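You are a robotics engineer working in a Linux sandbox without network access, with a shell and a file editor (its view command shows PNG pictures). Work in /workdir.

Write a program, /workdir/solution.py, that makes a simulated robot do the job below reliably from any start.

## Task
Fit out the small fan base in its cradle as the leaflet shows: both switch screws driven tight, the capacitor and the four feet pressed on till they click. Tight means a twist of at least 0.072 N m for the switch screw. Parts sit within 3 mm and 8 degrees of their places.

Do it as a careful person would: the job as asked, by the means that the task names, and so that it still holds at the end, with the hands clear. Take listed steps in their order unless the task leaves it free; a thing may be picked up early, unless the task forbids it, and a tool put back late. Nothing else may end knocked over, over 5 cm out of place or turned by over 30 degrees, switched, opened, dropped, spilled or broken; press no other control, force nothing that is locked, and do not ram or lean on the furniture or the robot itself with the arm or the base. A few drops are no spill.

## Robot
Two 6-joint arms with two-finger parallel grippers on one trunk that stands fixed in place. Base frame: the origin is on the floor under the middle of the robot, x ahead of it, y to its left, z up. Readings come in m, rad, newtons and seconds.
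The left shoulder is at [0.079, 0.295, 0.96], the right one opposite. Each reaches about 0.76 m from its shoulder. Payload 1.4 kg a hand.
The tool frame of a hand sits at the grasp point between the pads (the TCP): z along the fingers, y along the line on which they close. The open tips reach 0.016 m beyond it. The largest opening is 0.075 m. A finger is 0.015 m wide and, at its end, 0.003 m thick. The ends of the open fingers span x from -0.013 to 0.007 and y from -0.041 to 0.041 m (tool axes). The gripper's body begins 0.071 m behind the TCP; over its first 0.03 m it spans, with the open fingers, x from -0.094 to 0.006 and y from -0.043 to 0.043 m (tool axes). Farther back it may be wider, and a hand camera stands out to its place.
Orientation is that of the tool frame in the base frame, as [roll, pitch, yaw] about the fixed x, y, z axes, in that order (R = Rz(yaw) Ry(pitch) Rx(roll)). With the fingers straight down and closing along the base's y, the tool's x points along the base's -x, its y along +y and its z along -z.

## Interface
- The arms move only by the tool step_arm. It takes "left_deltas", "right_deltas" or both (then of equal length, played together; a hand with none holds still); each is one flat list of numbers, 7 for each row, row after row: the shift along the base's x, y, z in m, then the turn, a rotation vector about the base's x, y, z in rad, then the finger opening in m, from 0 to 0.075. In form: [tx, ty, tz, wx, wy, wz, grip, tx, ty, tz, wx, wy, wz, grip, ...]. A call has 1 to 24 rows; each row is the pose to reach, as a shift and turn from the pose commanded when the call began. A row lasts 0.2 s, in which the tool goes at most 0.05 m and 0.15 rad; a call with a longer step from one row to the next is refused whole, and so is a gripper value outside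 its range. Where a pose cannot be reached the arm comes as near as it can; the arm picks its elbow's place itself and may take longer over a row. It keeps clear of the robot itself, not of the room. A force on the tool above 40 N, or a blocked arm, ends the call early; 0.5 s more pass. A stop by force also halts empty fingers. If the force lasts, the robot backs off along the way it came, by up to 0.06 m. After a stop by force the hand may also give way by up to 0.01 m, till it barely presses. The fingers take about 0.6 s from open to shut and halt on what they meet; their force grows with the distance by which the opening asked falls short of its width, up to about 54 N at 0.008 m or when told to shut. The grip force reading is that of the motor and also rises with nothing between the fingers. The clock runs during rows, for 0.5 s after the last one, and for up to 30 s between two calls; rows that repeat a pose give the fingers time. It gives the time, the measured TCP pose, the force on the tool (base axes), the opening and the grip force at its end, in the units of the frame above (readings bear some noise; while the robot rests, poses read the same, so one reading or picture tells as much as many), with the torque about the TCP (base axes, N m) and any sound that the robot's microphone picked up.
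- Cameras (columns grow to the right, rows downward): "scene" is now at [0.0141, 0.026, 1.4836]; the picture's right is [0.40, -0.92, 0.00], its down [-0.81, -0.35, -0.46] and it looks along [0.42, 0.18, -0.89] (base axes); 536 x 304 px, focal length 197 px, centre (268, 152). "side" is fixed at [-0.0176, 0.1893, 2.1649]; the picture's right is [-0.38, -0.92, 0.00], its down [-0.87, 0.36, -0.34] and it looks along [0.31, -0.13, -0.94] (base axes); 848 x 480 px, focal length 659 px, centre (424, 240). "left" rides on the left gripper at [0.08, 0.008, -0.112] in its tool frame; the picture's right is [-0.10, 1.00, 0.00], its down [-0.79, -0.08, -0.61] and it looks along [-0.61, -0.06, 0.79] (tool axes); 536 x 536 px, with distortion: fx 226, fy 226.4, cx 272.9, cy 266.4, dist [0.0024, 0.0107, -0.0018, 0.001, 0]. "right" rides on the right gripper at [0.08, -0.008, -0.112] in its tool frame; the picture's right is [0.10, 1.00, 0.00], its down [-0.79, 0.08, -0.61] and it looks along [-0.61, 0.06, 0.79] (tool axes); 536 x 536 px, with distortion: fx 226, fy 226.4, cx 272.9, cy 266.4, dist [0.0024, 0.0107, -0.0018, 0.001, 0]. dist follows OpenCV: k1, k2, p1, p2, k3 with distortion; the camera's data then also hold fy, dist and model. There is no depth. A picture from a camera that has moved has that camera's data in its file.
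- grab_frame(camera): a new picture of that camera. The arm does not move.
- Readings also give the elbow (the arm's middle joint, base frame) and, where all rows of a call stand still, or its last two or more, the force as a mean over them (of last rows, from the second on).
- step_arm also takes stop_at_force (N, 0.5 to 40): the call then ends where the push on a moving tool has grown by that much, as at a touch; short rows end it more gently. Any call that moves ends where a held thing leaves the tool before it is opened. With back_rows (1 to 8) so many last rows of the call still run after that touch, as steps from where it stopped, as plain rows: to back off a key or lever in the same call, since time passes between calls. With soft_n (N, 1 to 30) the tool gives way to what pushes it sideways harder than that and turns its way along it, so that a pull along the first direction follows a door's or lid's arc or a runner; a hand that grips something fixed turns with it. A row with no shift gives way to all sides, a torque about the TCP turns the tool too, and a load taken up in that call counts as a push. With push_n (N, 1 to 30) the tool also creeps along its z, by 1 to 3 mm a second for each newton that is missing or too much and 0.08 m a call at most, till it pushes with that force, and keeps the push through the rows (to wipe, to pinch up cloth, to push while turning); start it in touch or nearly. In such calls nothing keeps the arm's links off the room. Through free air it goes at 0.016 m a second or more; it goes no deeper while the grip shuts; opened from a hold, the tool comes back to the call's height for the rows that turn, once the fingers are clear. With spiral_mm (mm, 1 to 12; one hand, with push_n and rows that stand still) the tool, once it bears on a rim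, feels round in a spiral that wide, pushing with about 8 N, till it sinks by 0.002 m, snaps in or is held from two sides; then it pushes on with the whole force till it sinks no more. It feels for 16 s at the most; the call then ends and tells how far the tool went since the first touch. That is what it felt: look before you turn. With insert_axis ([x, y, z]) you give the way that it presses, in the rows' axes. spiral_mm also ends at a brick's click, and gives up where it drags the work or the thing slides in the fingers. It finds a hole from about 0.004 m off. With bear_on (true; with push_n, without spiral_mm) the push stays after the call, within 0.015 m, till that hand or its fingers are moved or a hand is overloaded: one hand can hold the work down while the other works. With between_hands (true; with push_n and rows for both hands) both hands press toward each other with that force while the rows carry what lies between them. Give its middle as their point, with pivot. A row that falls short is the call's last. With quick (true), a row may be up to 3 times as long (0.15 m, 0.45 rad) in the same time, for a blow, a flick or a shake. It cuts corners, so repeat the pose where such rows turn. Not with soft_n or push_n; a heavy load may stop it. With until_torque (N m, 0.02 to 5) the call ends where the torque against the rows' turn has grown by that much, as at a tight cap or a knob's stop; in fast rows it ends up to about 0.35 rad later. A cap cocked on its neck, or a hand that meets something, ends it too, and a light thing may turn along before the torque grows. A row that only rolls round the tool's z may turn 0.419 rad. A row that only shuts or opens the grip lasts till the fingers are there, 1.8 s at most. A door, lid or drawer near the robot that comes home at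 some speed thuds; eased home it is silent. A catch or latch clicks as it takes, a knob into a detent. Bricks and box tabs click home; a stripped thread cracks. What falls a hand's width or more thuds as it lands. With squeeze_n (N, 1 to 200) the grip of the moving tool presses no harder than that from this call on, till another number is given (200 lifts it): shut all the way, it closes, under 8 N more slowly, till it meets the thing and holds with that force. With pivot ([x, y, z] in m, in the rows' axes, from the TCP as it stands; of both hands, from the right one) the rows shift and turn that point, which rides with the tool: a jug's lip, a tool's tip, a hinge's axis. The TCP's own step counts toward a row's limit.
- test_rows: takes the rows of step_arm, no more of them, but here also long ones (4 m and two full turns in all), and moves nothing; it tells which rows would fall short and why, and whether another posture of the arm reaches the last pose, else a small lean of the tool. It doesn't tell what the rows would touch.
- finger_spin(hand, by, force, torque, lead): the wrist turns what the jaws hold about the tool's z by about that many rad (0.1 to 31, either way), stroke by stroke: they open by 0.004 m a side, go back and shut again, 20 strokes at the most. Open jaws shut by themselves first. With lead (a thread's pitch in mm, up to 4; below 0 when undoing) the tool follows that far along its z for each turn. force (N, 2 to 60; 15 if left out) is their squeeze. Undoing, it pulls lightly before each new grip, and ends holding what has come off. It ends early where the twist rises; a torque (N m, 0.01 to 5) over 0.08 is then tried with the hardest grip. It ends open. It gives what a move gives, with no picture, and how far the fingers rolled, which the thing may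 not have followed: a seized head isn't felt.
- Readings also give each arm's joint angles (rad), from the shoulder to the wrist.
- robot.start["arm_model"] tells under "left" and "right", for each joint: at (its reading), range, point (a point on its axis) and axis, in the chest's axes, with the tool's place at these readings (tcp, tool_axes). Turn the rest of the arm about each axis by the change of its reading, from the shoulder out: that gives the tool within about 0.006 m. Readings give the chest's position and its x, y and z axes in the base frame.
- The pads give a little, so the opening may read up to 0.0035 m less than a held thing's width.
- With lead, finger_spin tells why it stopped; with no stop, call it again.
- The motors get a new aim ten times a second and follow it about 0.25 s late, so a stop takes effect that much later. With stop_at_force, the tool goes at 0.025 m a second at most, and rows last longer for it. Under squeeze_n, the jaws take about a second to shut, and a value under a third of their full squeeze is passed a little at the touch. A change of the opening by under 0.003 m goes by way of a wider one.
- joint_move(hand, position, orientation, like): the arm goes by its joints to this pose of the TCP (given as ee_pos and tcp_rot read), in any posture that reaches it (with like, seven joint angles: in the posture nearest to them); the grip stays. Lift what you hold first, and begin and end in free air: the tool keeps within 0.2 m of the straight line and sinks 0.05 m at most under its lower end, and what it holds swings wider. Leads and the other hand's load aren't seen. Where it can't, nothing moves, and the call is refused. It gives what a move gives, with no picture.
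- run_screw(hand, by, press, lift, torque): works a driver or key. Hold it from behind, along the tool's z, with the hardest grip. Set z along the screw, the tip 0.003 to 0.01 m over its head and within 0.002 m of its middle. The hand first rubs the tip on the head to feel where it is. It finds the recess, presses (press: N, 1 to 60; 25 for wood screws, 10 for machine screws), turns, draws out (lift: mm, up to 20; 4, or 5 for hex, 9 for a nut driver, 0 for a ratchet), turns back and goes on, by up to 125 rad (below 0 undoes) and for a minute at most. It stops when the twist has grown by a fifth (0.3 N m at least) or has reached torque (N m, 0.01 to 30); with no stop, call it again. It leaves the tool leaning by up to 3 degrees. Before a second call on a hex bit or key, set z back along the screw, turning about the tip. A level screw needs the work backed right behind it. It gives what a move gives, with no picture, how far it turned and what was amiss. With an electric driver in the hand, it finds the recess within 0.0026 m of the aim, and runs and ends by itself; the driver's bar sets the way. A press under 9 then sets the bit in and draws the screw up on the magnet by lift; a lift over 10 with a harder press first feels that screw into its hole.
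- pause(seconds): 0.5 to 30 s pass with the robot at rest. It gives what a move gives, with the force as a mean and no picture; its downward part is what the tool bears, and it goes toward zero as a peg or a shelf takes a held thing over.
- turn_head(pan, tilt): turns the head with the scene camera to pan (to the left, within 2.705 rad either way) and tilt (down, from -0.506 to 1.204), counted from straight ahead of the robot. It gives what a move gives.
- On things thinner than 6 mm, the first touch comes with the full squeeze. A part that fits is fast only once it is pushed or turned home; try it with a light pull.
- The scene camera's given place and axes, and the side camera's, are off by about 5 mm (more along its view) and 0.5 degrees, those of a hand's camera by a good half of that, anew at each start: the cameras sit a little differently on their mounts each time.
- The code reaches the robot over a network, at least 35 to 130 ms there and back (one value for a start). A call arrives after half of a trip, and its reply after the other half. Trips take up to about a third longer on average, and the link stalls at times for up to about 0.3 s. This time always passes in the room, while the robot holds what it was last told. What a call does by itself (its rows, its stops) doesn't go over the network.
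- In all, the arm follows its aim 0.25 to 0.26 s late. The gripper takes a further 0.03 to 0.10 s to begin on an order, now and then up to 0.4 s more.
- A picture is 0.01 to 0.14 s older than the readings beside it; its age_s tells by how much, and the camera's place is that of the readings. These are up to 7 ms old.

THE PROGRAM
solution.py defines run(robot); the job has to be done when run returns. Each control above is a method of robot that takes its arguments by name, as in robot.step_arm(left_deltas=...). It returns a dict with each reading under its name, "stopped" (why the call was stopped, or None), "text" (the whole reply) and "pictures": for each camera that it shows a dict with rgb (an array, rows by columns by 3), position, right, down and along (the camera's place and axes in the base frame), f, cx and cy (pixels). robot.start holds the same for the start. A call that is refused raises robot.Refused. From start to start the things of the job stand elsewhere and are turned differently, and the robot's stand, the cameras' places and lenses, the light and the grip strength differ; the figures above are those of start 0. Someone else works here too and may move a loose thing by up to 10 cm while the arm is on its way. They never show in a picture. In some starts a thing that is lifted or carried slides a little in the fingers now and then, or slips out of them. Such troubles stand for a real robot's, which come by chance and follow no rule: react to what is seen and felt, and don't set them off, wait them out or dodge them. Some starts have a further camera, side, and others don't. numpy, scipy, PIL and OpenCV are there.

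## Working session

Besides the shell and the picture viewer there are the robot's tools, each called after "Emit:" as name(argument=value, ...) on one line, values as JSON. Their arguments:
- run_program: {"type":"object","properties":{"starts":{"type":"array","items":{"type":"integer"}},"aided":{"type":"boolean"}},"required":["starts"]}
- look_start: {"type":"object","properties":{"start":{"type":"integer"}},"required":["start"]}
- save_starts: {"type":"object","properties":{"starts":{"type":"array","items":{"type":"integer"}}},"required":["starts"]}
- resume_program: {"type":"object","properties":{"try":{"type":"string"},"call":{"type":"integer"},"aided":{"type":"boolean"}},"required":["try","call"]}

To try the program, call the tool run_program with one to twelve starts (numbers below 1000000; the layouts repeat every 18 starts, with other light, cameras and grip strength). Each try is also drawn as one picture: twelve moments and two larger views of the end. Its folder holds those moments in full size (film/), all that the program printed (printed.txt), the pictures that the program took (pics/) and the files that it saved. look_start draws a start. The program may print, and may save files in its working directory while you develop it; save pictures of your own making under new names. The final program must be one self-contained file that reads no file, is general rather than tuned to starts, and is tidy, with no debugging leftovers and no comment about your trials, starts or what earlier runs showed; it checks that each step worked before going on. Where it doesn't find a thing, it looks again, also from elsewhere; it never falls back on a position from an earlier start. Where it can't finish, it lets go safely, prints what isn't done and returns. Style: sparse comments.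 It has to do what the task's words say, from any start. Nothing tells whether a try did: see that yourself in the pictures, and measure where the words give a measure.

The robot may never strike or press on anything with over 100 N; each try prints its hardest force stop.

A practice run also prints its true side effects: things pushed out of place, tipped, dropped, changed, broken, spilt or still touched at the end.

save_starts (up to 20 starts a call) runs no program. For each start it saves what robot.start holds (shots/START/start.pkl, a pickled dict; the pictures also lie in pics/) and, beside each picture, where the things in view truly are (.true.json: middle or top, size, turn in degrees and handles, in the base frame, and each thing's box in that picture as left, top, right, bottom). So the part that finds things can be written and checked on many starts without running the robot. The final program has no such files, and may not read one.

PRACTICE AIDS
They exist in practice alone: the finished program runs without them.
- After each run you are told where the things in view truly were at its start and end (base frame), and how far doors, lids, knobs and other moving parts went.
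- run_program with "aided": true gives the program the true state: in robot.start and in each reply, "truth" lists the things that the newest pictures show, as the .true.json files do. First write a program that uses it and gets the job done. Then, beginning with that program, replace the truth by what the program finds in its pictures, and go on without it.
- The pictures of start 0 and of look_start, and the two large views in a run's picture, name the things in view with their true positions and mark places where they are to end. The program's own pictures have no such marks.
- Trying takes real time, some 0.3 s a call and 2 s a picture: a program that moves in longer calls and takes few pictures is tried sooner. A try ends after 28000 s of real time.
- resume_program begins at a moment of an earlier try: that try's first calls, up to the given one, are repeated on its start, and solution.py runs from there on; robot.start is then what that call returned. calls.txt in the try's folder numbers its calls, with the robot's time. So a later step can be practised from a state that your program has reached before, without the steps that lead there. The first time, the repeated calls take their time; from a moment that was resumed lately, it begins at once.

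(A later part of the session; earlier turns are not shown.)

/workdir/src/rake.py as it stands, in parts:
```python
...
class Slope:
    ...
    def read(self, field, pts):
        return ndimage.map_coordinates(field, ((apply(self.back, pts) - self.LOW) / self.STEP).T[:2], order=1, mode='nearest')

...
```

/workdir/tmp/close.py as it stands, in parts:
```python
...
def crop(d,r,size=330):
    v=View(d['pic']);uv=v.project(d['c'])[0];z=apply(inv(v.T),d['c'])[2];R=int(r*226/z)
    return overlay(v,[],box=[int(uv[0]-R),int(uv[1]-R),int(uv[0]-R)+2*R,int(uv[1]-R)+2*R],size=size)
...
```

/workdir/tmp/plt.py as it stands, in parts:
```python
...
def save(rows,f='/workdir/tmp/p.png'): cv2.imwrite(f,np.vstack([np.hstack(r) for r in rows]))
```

View /workdir/tmp/z189.png

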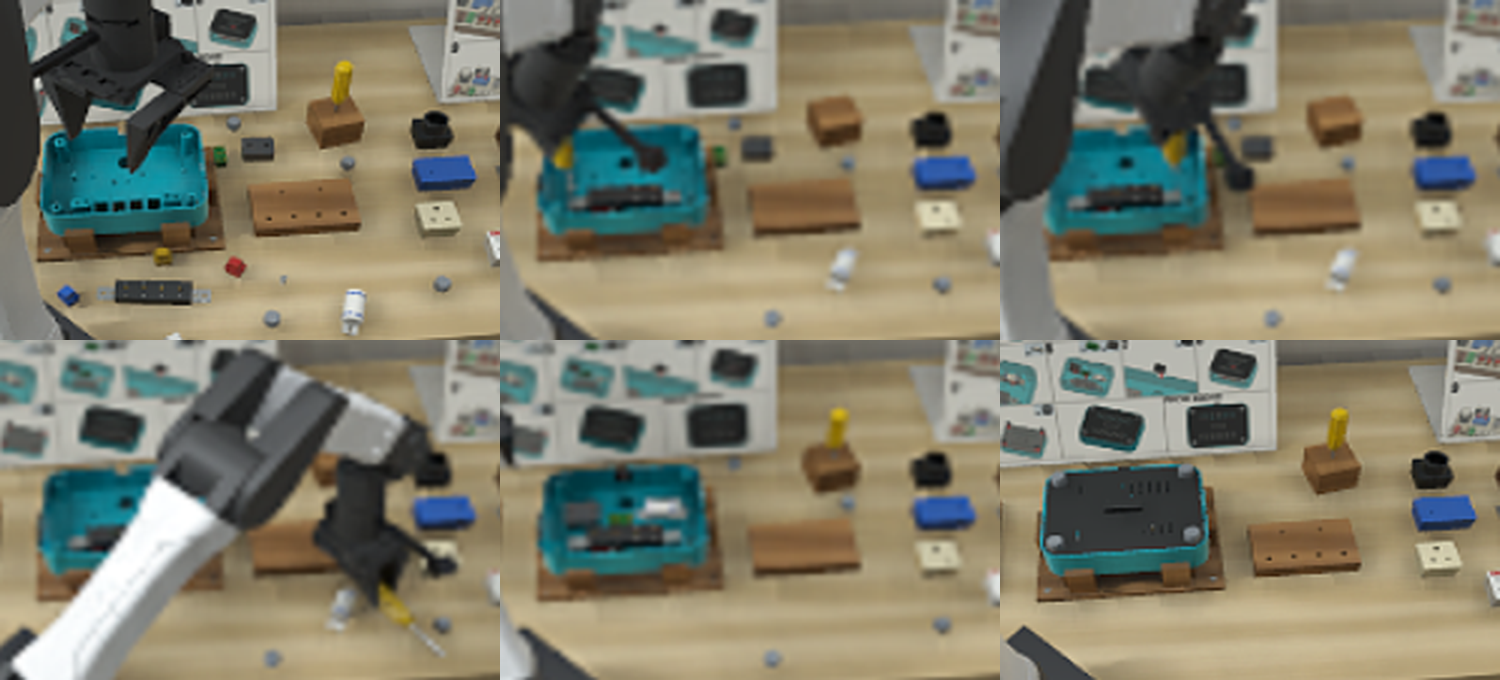

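```bash
cd /workdir; python - <<'E'
from PIL import Image, ImageDraw
import glob,re,os
out=Image.new('RGB',(1920,1200))
for k,s in enumerate(range(186,198)):
    f=sorted(glob.glob(f'runs/038_start{s}/film/*.png'))[-1]
    i=Image.open(f).convert('RGB')
    import numpy as np, cv2
    a=np.array(i); h=cv2.cvtColor(a,cv2.COLOR_RGB2HSV)
    i2=i.crop((160,60,460,310)).resize((480,400),Image.LANCZOS)
    ImageDraw.Draw(i2).text((4,4),str(s),fill=(255,0,0))
    out.paste(i2,((k%4)*480,(k//4)*400))
out.save('tmp/ends.png')
calls=[l.split() for l in open('runs/038_start189/calls.txt')]
g=[(int(c[0]),float(c[1])) for c in calls if len(c)>3 and c[0].isdigit() and c[3]=='grab_frame']
pics=sorted(glob.glob('runs/038_start189/pics/*.png'),key=lambda p:int(os.path.basename(p).split('_')[0]))
print(len(g),len(pics),pics[-3:])
print([x for x in g if 1950<x[1]<2250][::8])
E
sed -n 2935,3075p solution.py
```

```text
956 960 ['runs/038_start189/pics/2436_left.png', 'runs/038_start189/pics/2438_left.png', 'runs/038_start189/pics/2440_left.png']
[(1603, 1952.1), (1629, 1988.6), (1652, 2016.3), (1670, 2030.9), (1686, 2042.4), (1710, 2067.5), (1726, 2079.8), (1749, 2105.8), (1767, 2119.3), (1784, 2137.6), (1807, 2159.6), (1823, 2173.2), (1842, 2194.2), (1858, 2205.2), (1881, 2230.9), (1897, 2242.1)]
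    def pick_up(self):
        """Take the driver from where it has fallen, so that it can be stood up again."""
        bench, driver = self.bench, self.driver
        for _ in range(4):
            if driver.T is None:
                break
            moves = []
            for arm, lean, height in itertools.product(bench.arms, (56, 63, 70, 80, 90), (88, 100)):
                G = driver_grip(lean, height) @ pose(None, -EZ * 0.007)
                cost, tools = grip_costs(bench, arm, driver, driver.T, 0.009, (G[None], np.array([0.0234])))
                if np.isfinite(cost[0]) and any(len(stand.yaws(bench, arm, G, driver)) for stand in self.posts):
                    moves.append(Move(cost[0] + lean / 20, arm, G, 0.0234, tools[0]))
            if not moves:
                carry_out(bench, driver, any_move(bench, driver))
                continue
            move = min(moves, key=lambda move: move.cost)
            bench.park(move.arm.partner)
            if take(bench, move, driver):
                self.low = 0.0
                return
        raise Mishap('the driver is not gripped')

    def take(self, arm, G, yaw):
        bench, driver, stand = self.bench, self.driver, self.stand
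        bench.park(arm.partner)

        def at(back):
            """The closing pads set it upright between them; along them the hand goes by how it leans."""
            top, turn = stand.top(bench), flat(0, 0, 0, yaw)
            lean = pose(rot(EY * math.asin(driver.T[:3, 2] @ turn[:3, 0])))
            return pose(None, top) @ turn @ lean @ pose(None, EZ * (driver.T[2, 3] - top[2])) @ G @ pose(None, -EZ * back)

        def watched(back):
            self.sight(stand.look(bench, arm), stand, False)
            return at(back)

        arm.grip = OPEN
        for spin in (None, 1.0, -1.0):
            show = stand.top(bench) + np.outer(np.arange(0.01, 0.1, 0.01), EZ)
            if bench.face(arm, show[4], 0.22, spin=spin, slant=0.8) and self.sight(stand.look(bench, arm), stand, True):
                break
        else:
            raise Mishap('the driver is not in its stand')
        bench.go(arm, arm.solve(at(0.05))[0])
        arm.follow([arm.solve(watched(0.025))[0], arm.solve(at(0))[0]], pace=0.4)
        off = arm.settle(lambda: watched(0), leeway(flat(0, 0, 0, yaw)[:3, :3], (2, 1.3, 2), (20, 25, 50)), tries=6)
        if off < 4:
            arm.fingers(0)
        if not 0.017 < arm.gap < 0.026:
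            self.misses.append((arm, G))
            arm.fingers(OPEN)
            back_off(bench, arm, driver, 0.06)
            raise Mishap('the driver is not gripped')
        view = stand.look(bench, arm)
        depth, start = stand.top(bench)[2] - driver.T[2, 3], arm.tool()
        slip = untwist(inv(at(0)) @ start)
        driver.held = inv(G @ twist(slip * (1, 0, 1, 0, 1, 0))) @ flat(0, 0, 0, yaw_of(driver.T) - yaw)
        if abs(depth - stand.depth) < 0.005:
            driver.held, depth = driver.held @ pose(None, EZ * (depth - stand.depth)), stand.depth
        if stand is not self.block:
            driver.held = driver.held @ pushed_over(view, start @ driver.held)
        driver.T, driver.width, arm.load, self.stand, self.low = None, 0.0234, driver, None, 0.0
        axis = (start @ driver.held)[:3, 2]
        arm.follow([arm.solve(shifted(start, axis * s))[0] for s in np.linspace(0, depth + 0.015, 6)[1:]], pace=0.3)
        view = self.see()
        for _ in range(3):
            short = (stand.top(bench) - self.tip())[2] + 0.005
            if short > 0:
                arm.follow([bench.raised(arm, arm.q, short + 0.01)], pace=0.3)
                view = self.see()
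        unhide(view, view.load)
        T = view.tool @ self.facing()
        fit = fit_edges(DRIVER, T, [view], [3e-4, 0.002, 3e-4, 0.02, 0.002, 0.001], (5, 4, 3, 2, 1.5, 1.5))
        if fit.share > 0.4:
            driver.held = inv(view.tool) @ fit.T @ inv(self.facing()) @ driver.held

    def hover(self, point, yaw, stand=None):
        arm, tool = self.arm, self.tool(point, yaw)
        self.bench.go(arm, self.bench.raised(arm, arm.solve(tool)[0], 0.03))
        self.see(stand)
        arm.follow([arm.solve(self.tool(point + EZ * 0.008, yaw))[0]], pace=0.3)

    def point(self, where, yaw, fine, stand=None):
        def watched():
            self.see(stand)
            return self.tool(where(), yaw)

        return aim(self.arm, watched, self.driver.held[:3, 3], 0.005, fine, 30, 70, 6)

    def put(self, stand, yaw):
        bench, arm, driver = self.bench, self.arm, self.driver
        self.hover(stand.top(bench), yaw, stand)

        def depth():
            self.see(stand)
            return (stand.top(bench) - self.tip())[2]

        def sinks(aside):
            """False if the tip stays on top of the stand or slides down beside it."""
            arm.dip((self.tip() - stand.top(bench))[2] + 0.007)
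            arm.shake([arm.q, arm.solve(self.tool(stand.top(bench) + aside - EZ * 0.009, yaw))[0]], [0.9] * 4, -EZ * 2, driver.held[:3, 3])
            deep, held, most = depth(), driver.held, stand.depth + 0.0065
            if not 0.005 < deep < most - 0.0015 or stand.lost or math.dist(self.tip()[:2], (stand.top(bench) + aside)[:2]) > 0.006:
                return False
            self.swing(stand.top(bench), 0.003)
            while deep < min(most, 0.04):
                path = [arm.solve(self.tool(stand.top(bench) - EZ * (deep + s), yaw))[0] for s in (0.006, 0.012)]
                arm.shake([arm.q] + path, [0.8] * 4, -EZ * 1.5, driver.held[:3, 3])
                before, deep = deep, depth()
                if deep < before + 0.003:
                    break
            if not 0.01 < deep < most:
                driver.held = held
            return 0.01 < deep < most

        for aside in self.STAND_ASIDES:
            aside = apply(flat(0, 0, 0, yaw), (*aside, 0)) * MM
            for _ in range(3):
                if self.point(lambda: stand.top(bench) + aside, yaw, 1.0, stand) < 2:
                    break
                arm.follow([arm.solve(self.tool(stand.top(bench) + EZ * z, yaw))[0] for z in (0.02, 0.008)], pace=0.3)
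            if sinks(aside):
                break
            arm.follow([arm.solve(self.tool(at, yaw))[0] for at in (np.r_[self.tip()[:2], stand.top(bench)[2] + 0.005], stand.top(bench) + EZ * 0.008)], pace=0.3)
        else:
            raise Trouble('the driver does not go into its stand')
        arm.shake([arm.q], [0.6] * 2)
        T, tool = arm.tool() @ driver.held, arm.tool()
        driver.T, driver.held, arm.load, self.stand = flat(*(stand.top(bench) - EZ * stand.depth), yaw_of(T)), None, None, stand
        arm.fingers(OPEN)
        arm.follow([arm.solve(tool @ pose(None, -EZ * s))[0] for s in (0.02, 0.04, 0.06)], pace=0.4)

    def turns(self, arm, G, seat):
        return sweep(self.bench, arm, G, apply(self.bench.base @ seat.T, EZ * self.HEAD), (-0.007, 0.007), self.driver)

    def ready(self, arm, G, seat, creep=0.0):
        """How much more than a stroke the hand can swing at the screw, also after the driver has crept in the pads."""
        leans = [G @ pose(rot(EY * a)) for a in {0, creep}]
        return min(np.ptp(yaws) if len(yaws) else 0 for yaws in (self.turns(arm, H, seat) for H in leans)) - self.STROKE

    def grips(self):
```

View /workdir/tmp/ends.png

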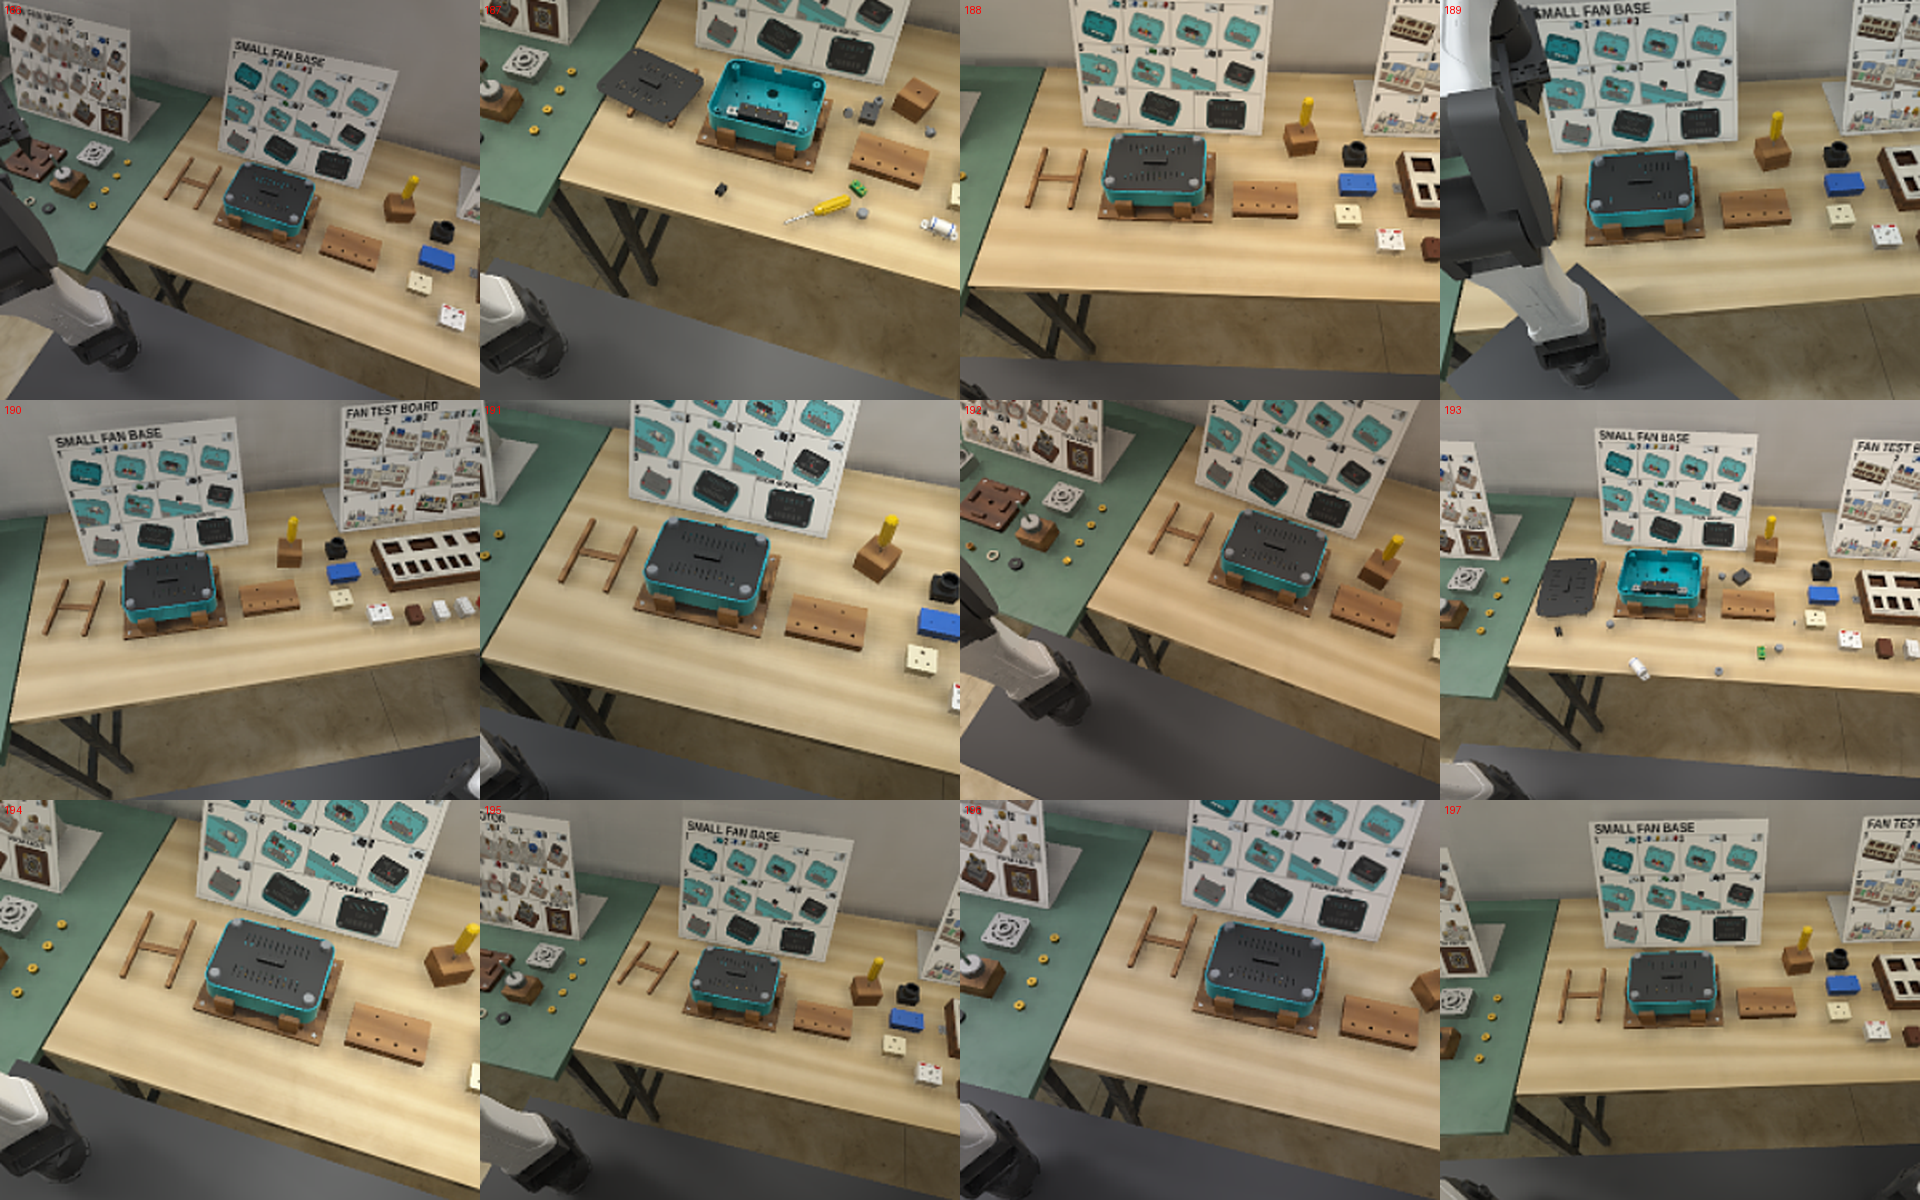

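```bash
cd /workdir; python - <<'E'
from PIL import Image, ImageDraw
import glob,os
calls=[l.split() for l in open('runs/038_start189/calls.txt')]
g=[(int(c[0]),float(c[1])) for c in calls if len(c)>3 and c[0].isdigit() and c[3]=='grab_frame']
pics=sorted(glob.glob('runs/038_start189/pics/*.png'),key=lambda p:int(os.path.basename(p).split('_')[0]))[4:]
sel=[(t,p) for (n,t),p in zip(g,pics) if 1900<t<2260]
print(len(sel))
step=max(1,len(sel)/47)
sel=[sel[int(k*step)] for k in range(47) if int(k*step)<len(sel)]
out=Image.new('RGB',(8*240,6*240))
for k,(t,p) in enumerate(sel):
    i=Image.open(p).convert('RGB').resize((240,240),Image.LANCZOS)
    ImageDraw.Draw(i).text((3,3),f'{t:.0f} {os.path.basename(p)}',fill=(255,0,0))
    out.paste(i,((k%8)*240,(k//8)*240))
i=Image.open(sorted(glob.glob('runs/038_start196/film/*.png'))[-1]).convert('RGB').crop((300,60,560,320)).resize((240,240))
out.paste(i,(7*240,5*240))
out.save('tmp/d189.png')
E
```

```text
151
```

View /workdir/tmp/d189.png

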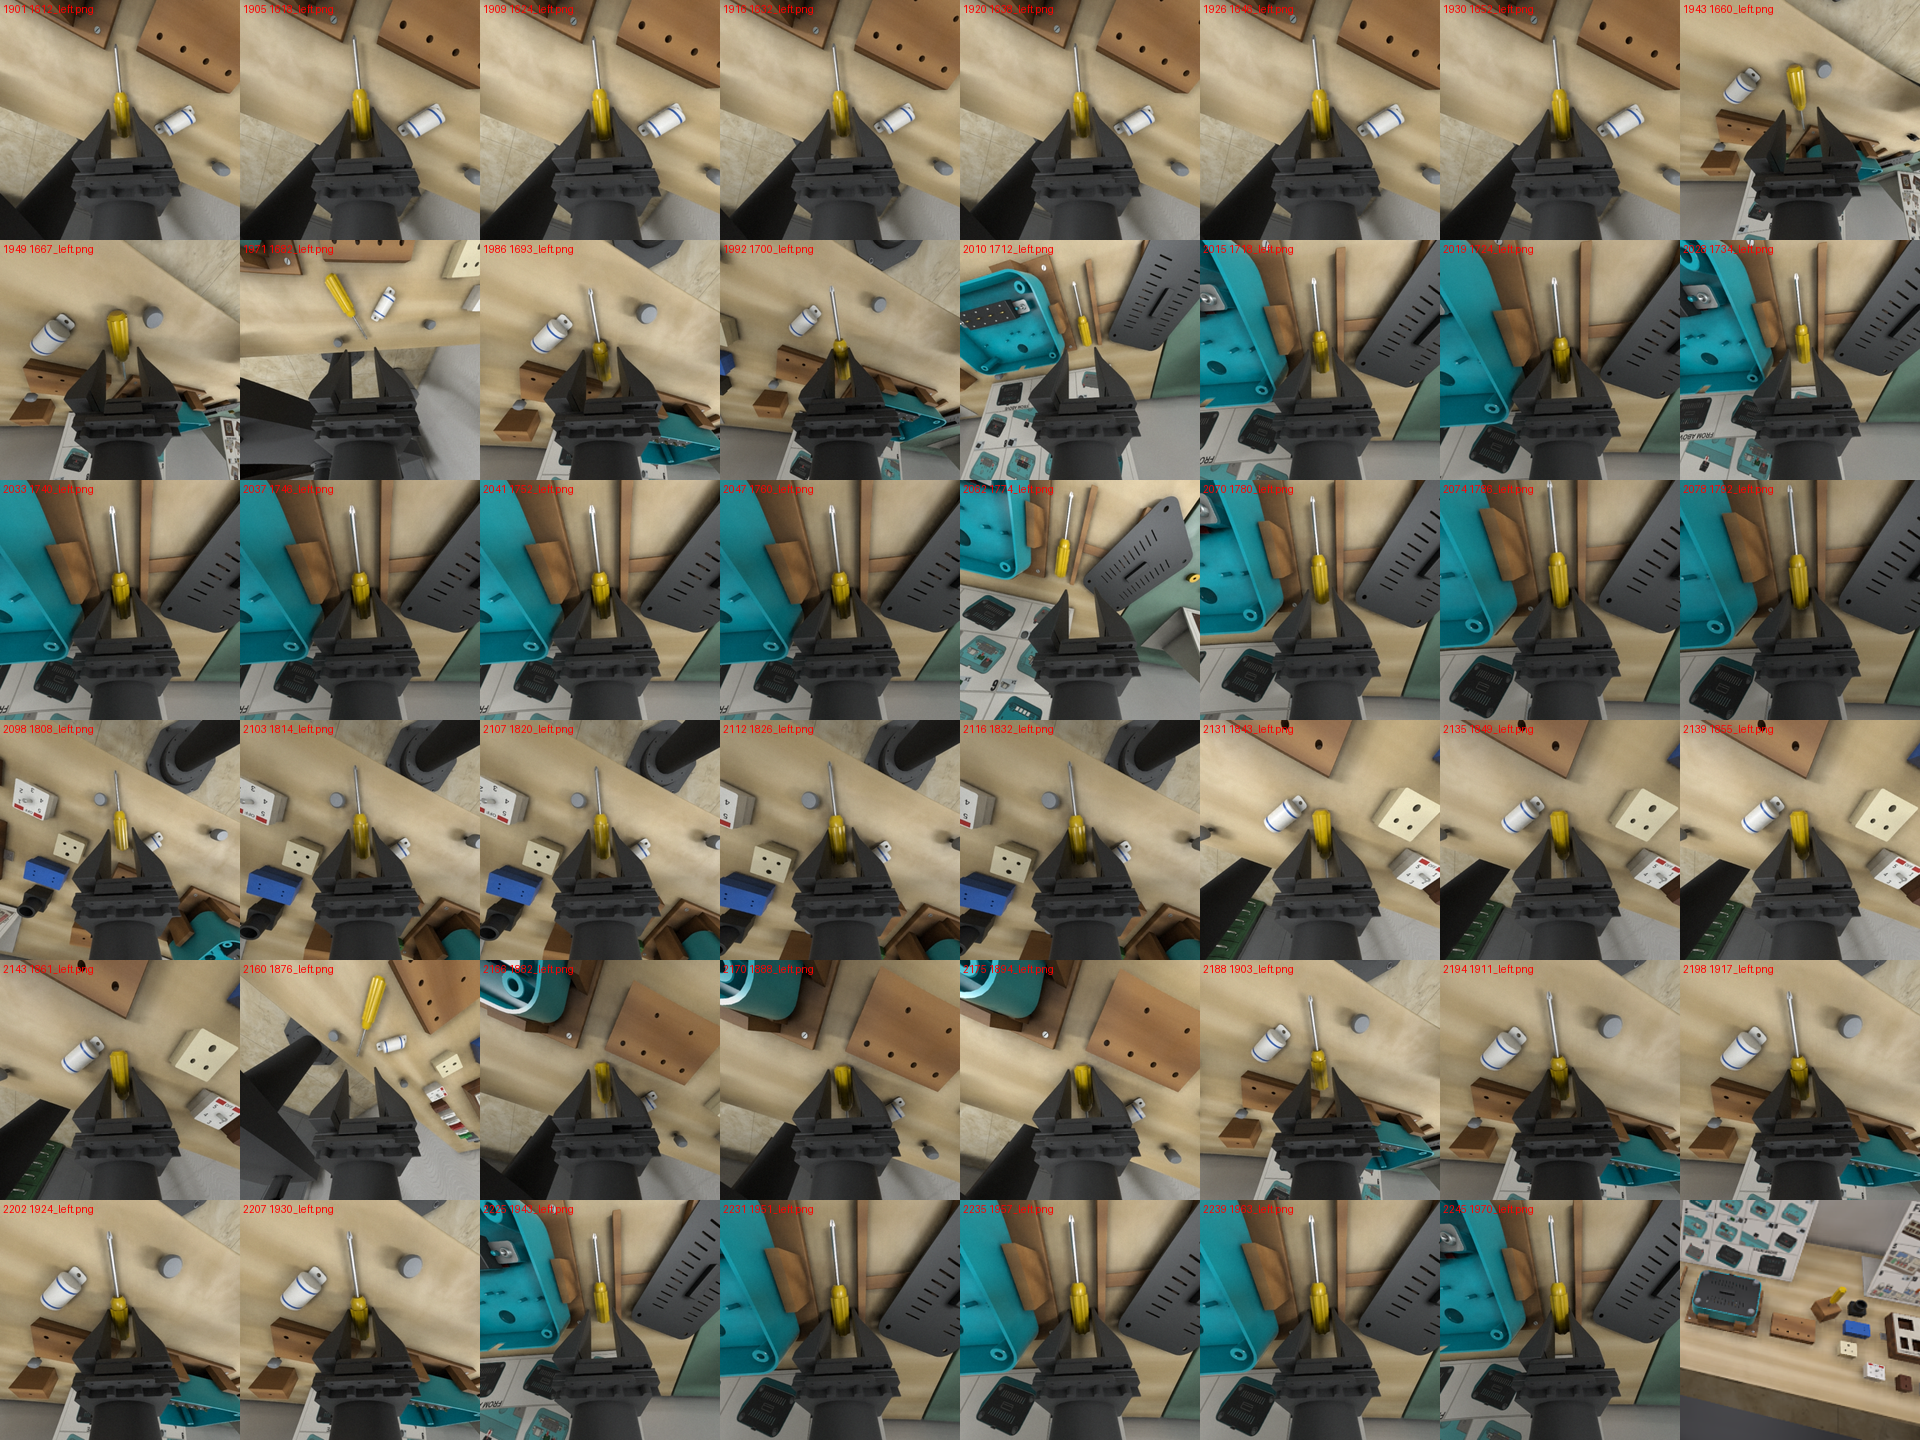

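```bash
cd /workdir; python - <<'E'
from PIL import Image, ImageDraw
import glob,os
calls=[l.split() for l in open('runs/038_start189/calls.txt')]
g=[(int(c[0]),float(c[1])) for c in calls if len(c)>3 and c[0].isdigit() and c[3]=='grab_frame']
pics=sorted(glob.glob('runs/038_start189/pics/*.png'),key=lambda p:int(os.path.basename(p).split('_')[0]))[4:]
sel=[(t,p) for (n,t),p in zip(g,pics) if 1520<t<1900]
print(len(sel))
step=max(1,len(sel)/48)
sel=[sel[int(k*step)] for k in range(48) if int(k*step)<len(sel)]
out=Image.new('RGB',(8*240,6*240))
for k,(t,p) in enumerate(sel):
    i=Image.open(p).convert('RGB').resize((240,240),Image.LANCZOS)
    ImageDraw.Draw(i).text((3,3),f'{t:.0f} {os.path.basename(p)}',fill=(255,0,0))
    out.paste(i,((k%8)*240,(k//8)*240))
out.save('tmp/d189b.png')
E
```

```text
108
```

View /workdir/tmp/d189b.png

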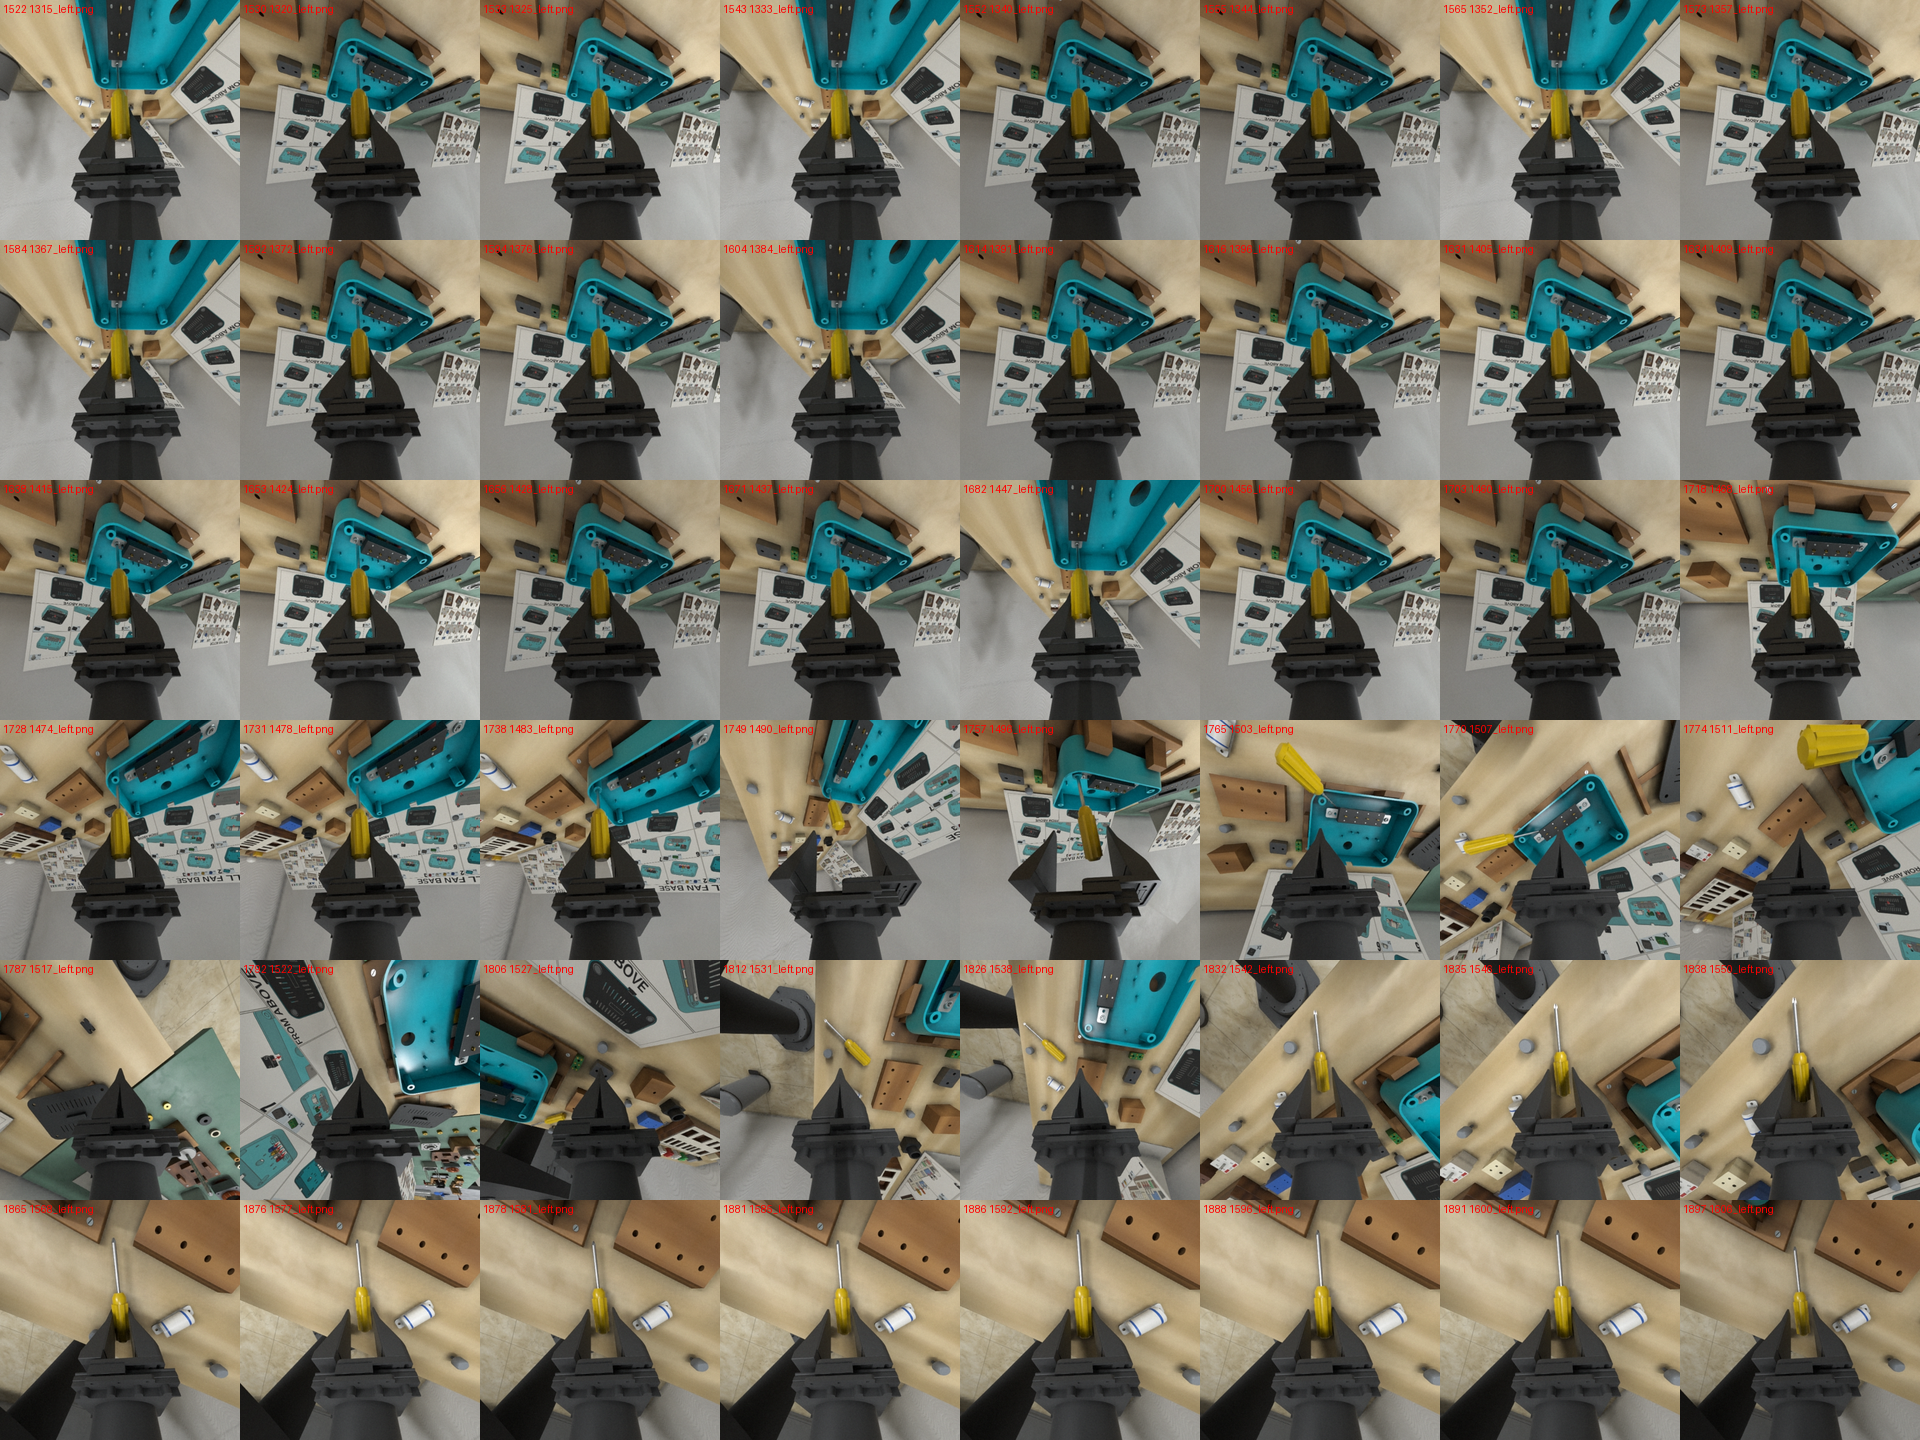

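```bash
cd /workdir; python - <<'E'
from PIL import Image, ImageDraw
import glob,os
import numpy as np
groups=[(186,187,188),(190,191,192),(194,195),(196,197)]
for gi,grp in enumerate(groups):
    S=128; cols=16; rows=5
    out=Image.new('RGB',(cols*S,(rows*S+8)*len(grp)),'white')
    for j,s in enumerate(grp):
        d=f'runs/038_start{s}/'
        calls=[l.split() for l in open(d+'calls.txt')]
        g=[float(c[1]) for c in calls if len(c)>3 and c[0].isdigit() and c[3]=='grab_frame']
        pics=sorted(glob.glob(d+'pics/*.png'),key=lambda p:int(os.path.basename(p).split('_')[0]))
        pics=pics[len(pics)-len(g):]
        print(s,len(g),g[-1],open(d+'printed.txt').read().strip().replace('\n',' | ')[:160])
        for k,t in enumerate(np.linspace(100,g[-1],cols*rows)):
            n=int(np.argmin(np.abs(np.array(g)-t)))
            i=Image.open(pics[n]).convert('RGB').crop((90,30,450,390)).resize((S,S),Image.LANCZOS)
            ImageDraw.Draw(i).text((2,2),f'{s} {g[n]:.0f}',fill=(255,0,0))
            out.paste(i,((k%cols)*S,j*(rows*S+8)+(k//cols)*S))
    out.save(f'tmp/sheet{gi}.png')
E
```

```text
186 942 2738.1 All parts are fitted.
187 1630 3377.2 Beginning the step again: the driver does not go into its stand | Beginning the step again: the driver does not go into its stand | Beginning the step again: th
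188 739 2235.3 Beginning the step again: the driver cannot be put back | All parts are fitted.
190 832 2360.1 All parts are fitted.
191 825 2407.0 All parts are fitted.
192 754 2268.5 All parts are fitted.
194 702 2062.5 All parts are fitted.
195 983 2581.6 All parts are fitted.
196 844 2472.6 All parts are fitted.
197 809 2431.3 All parts are fitted.
```

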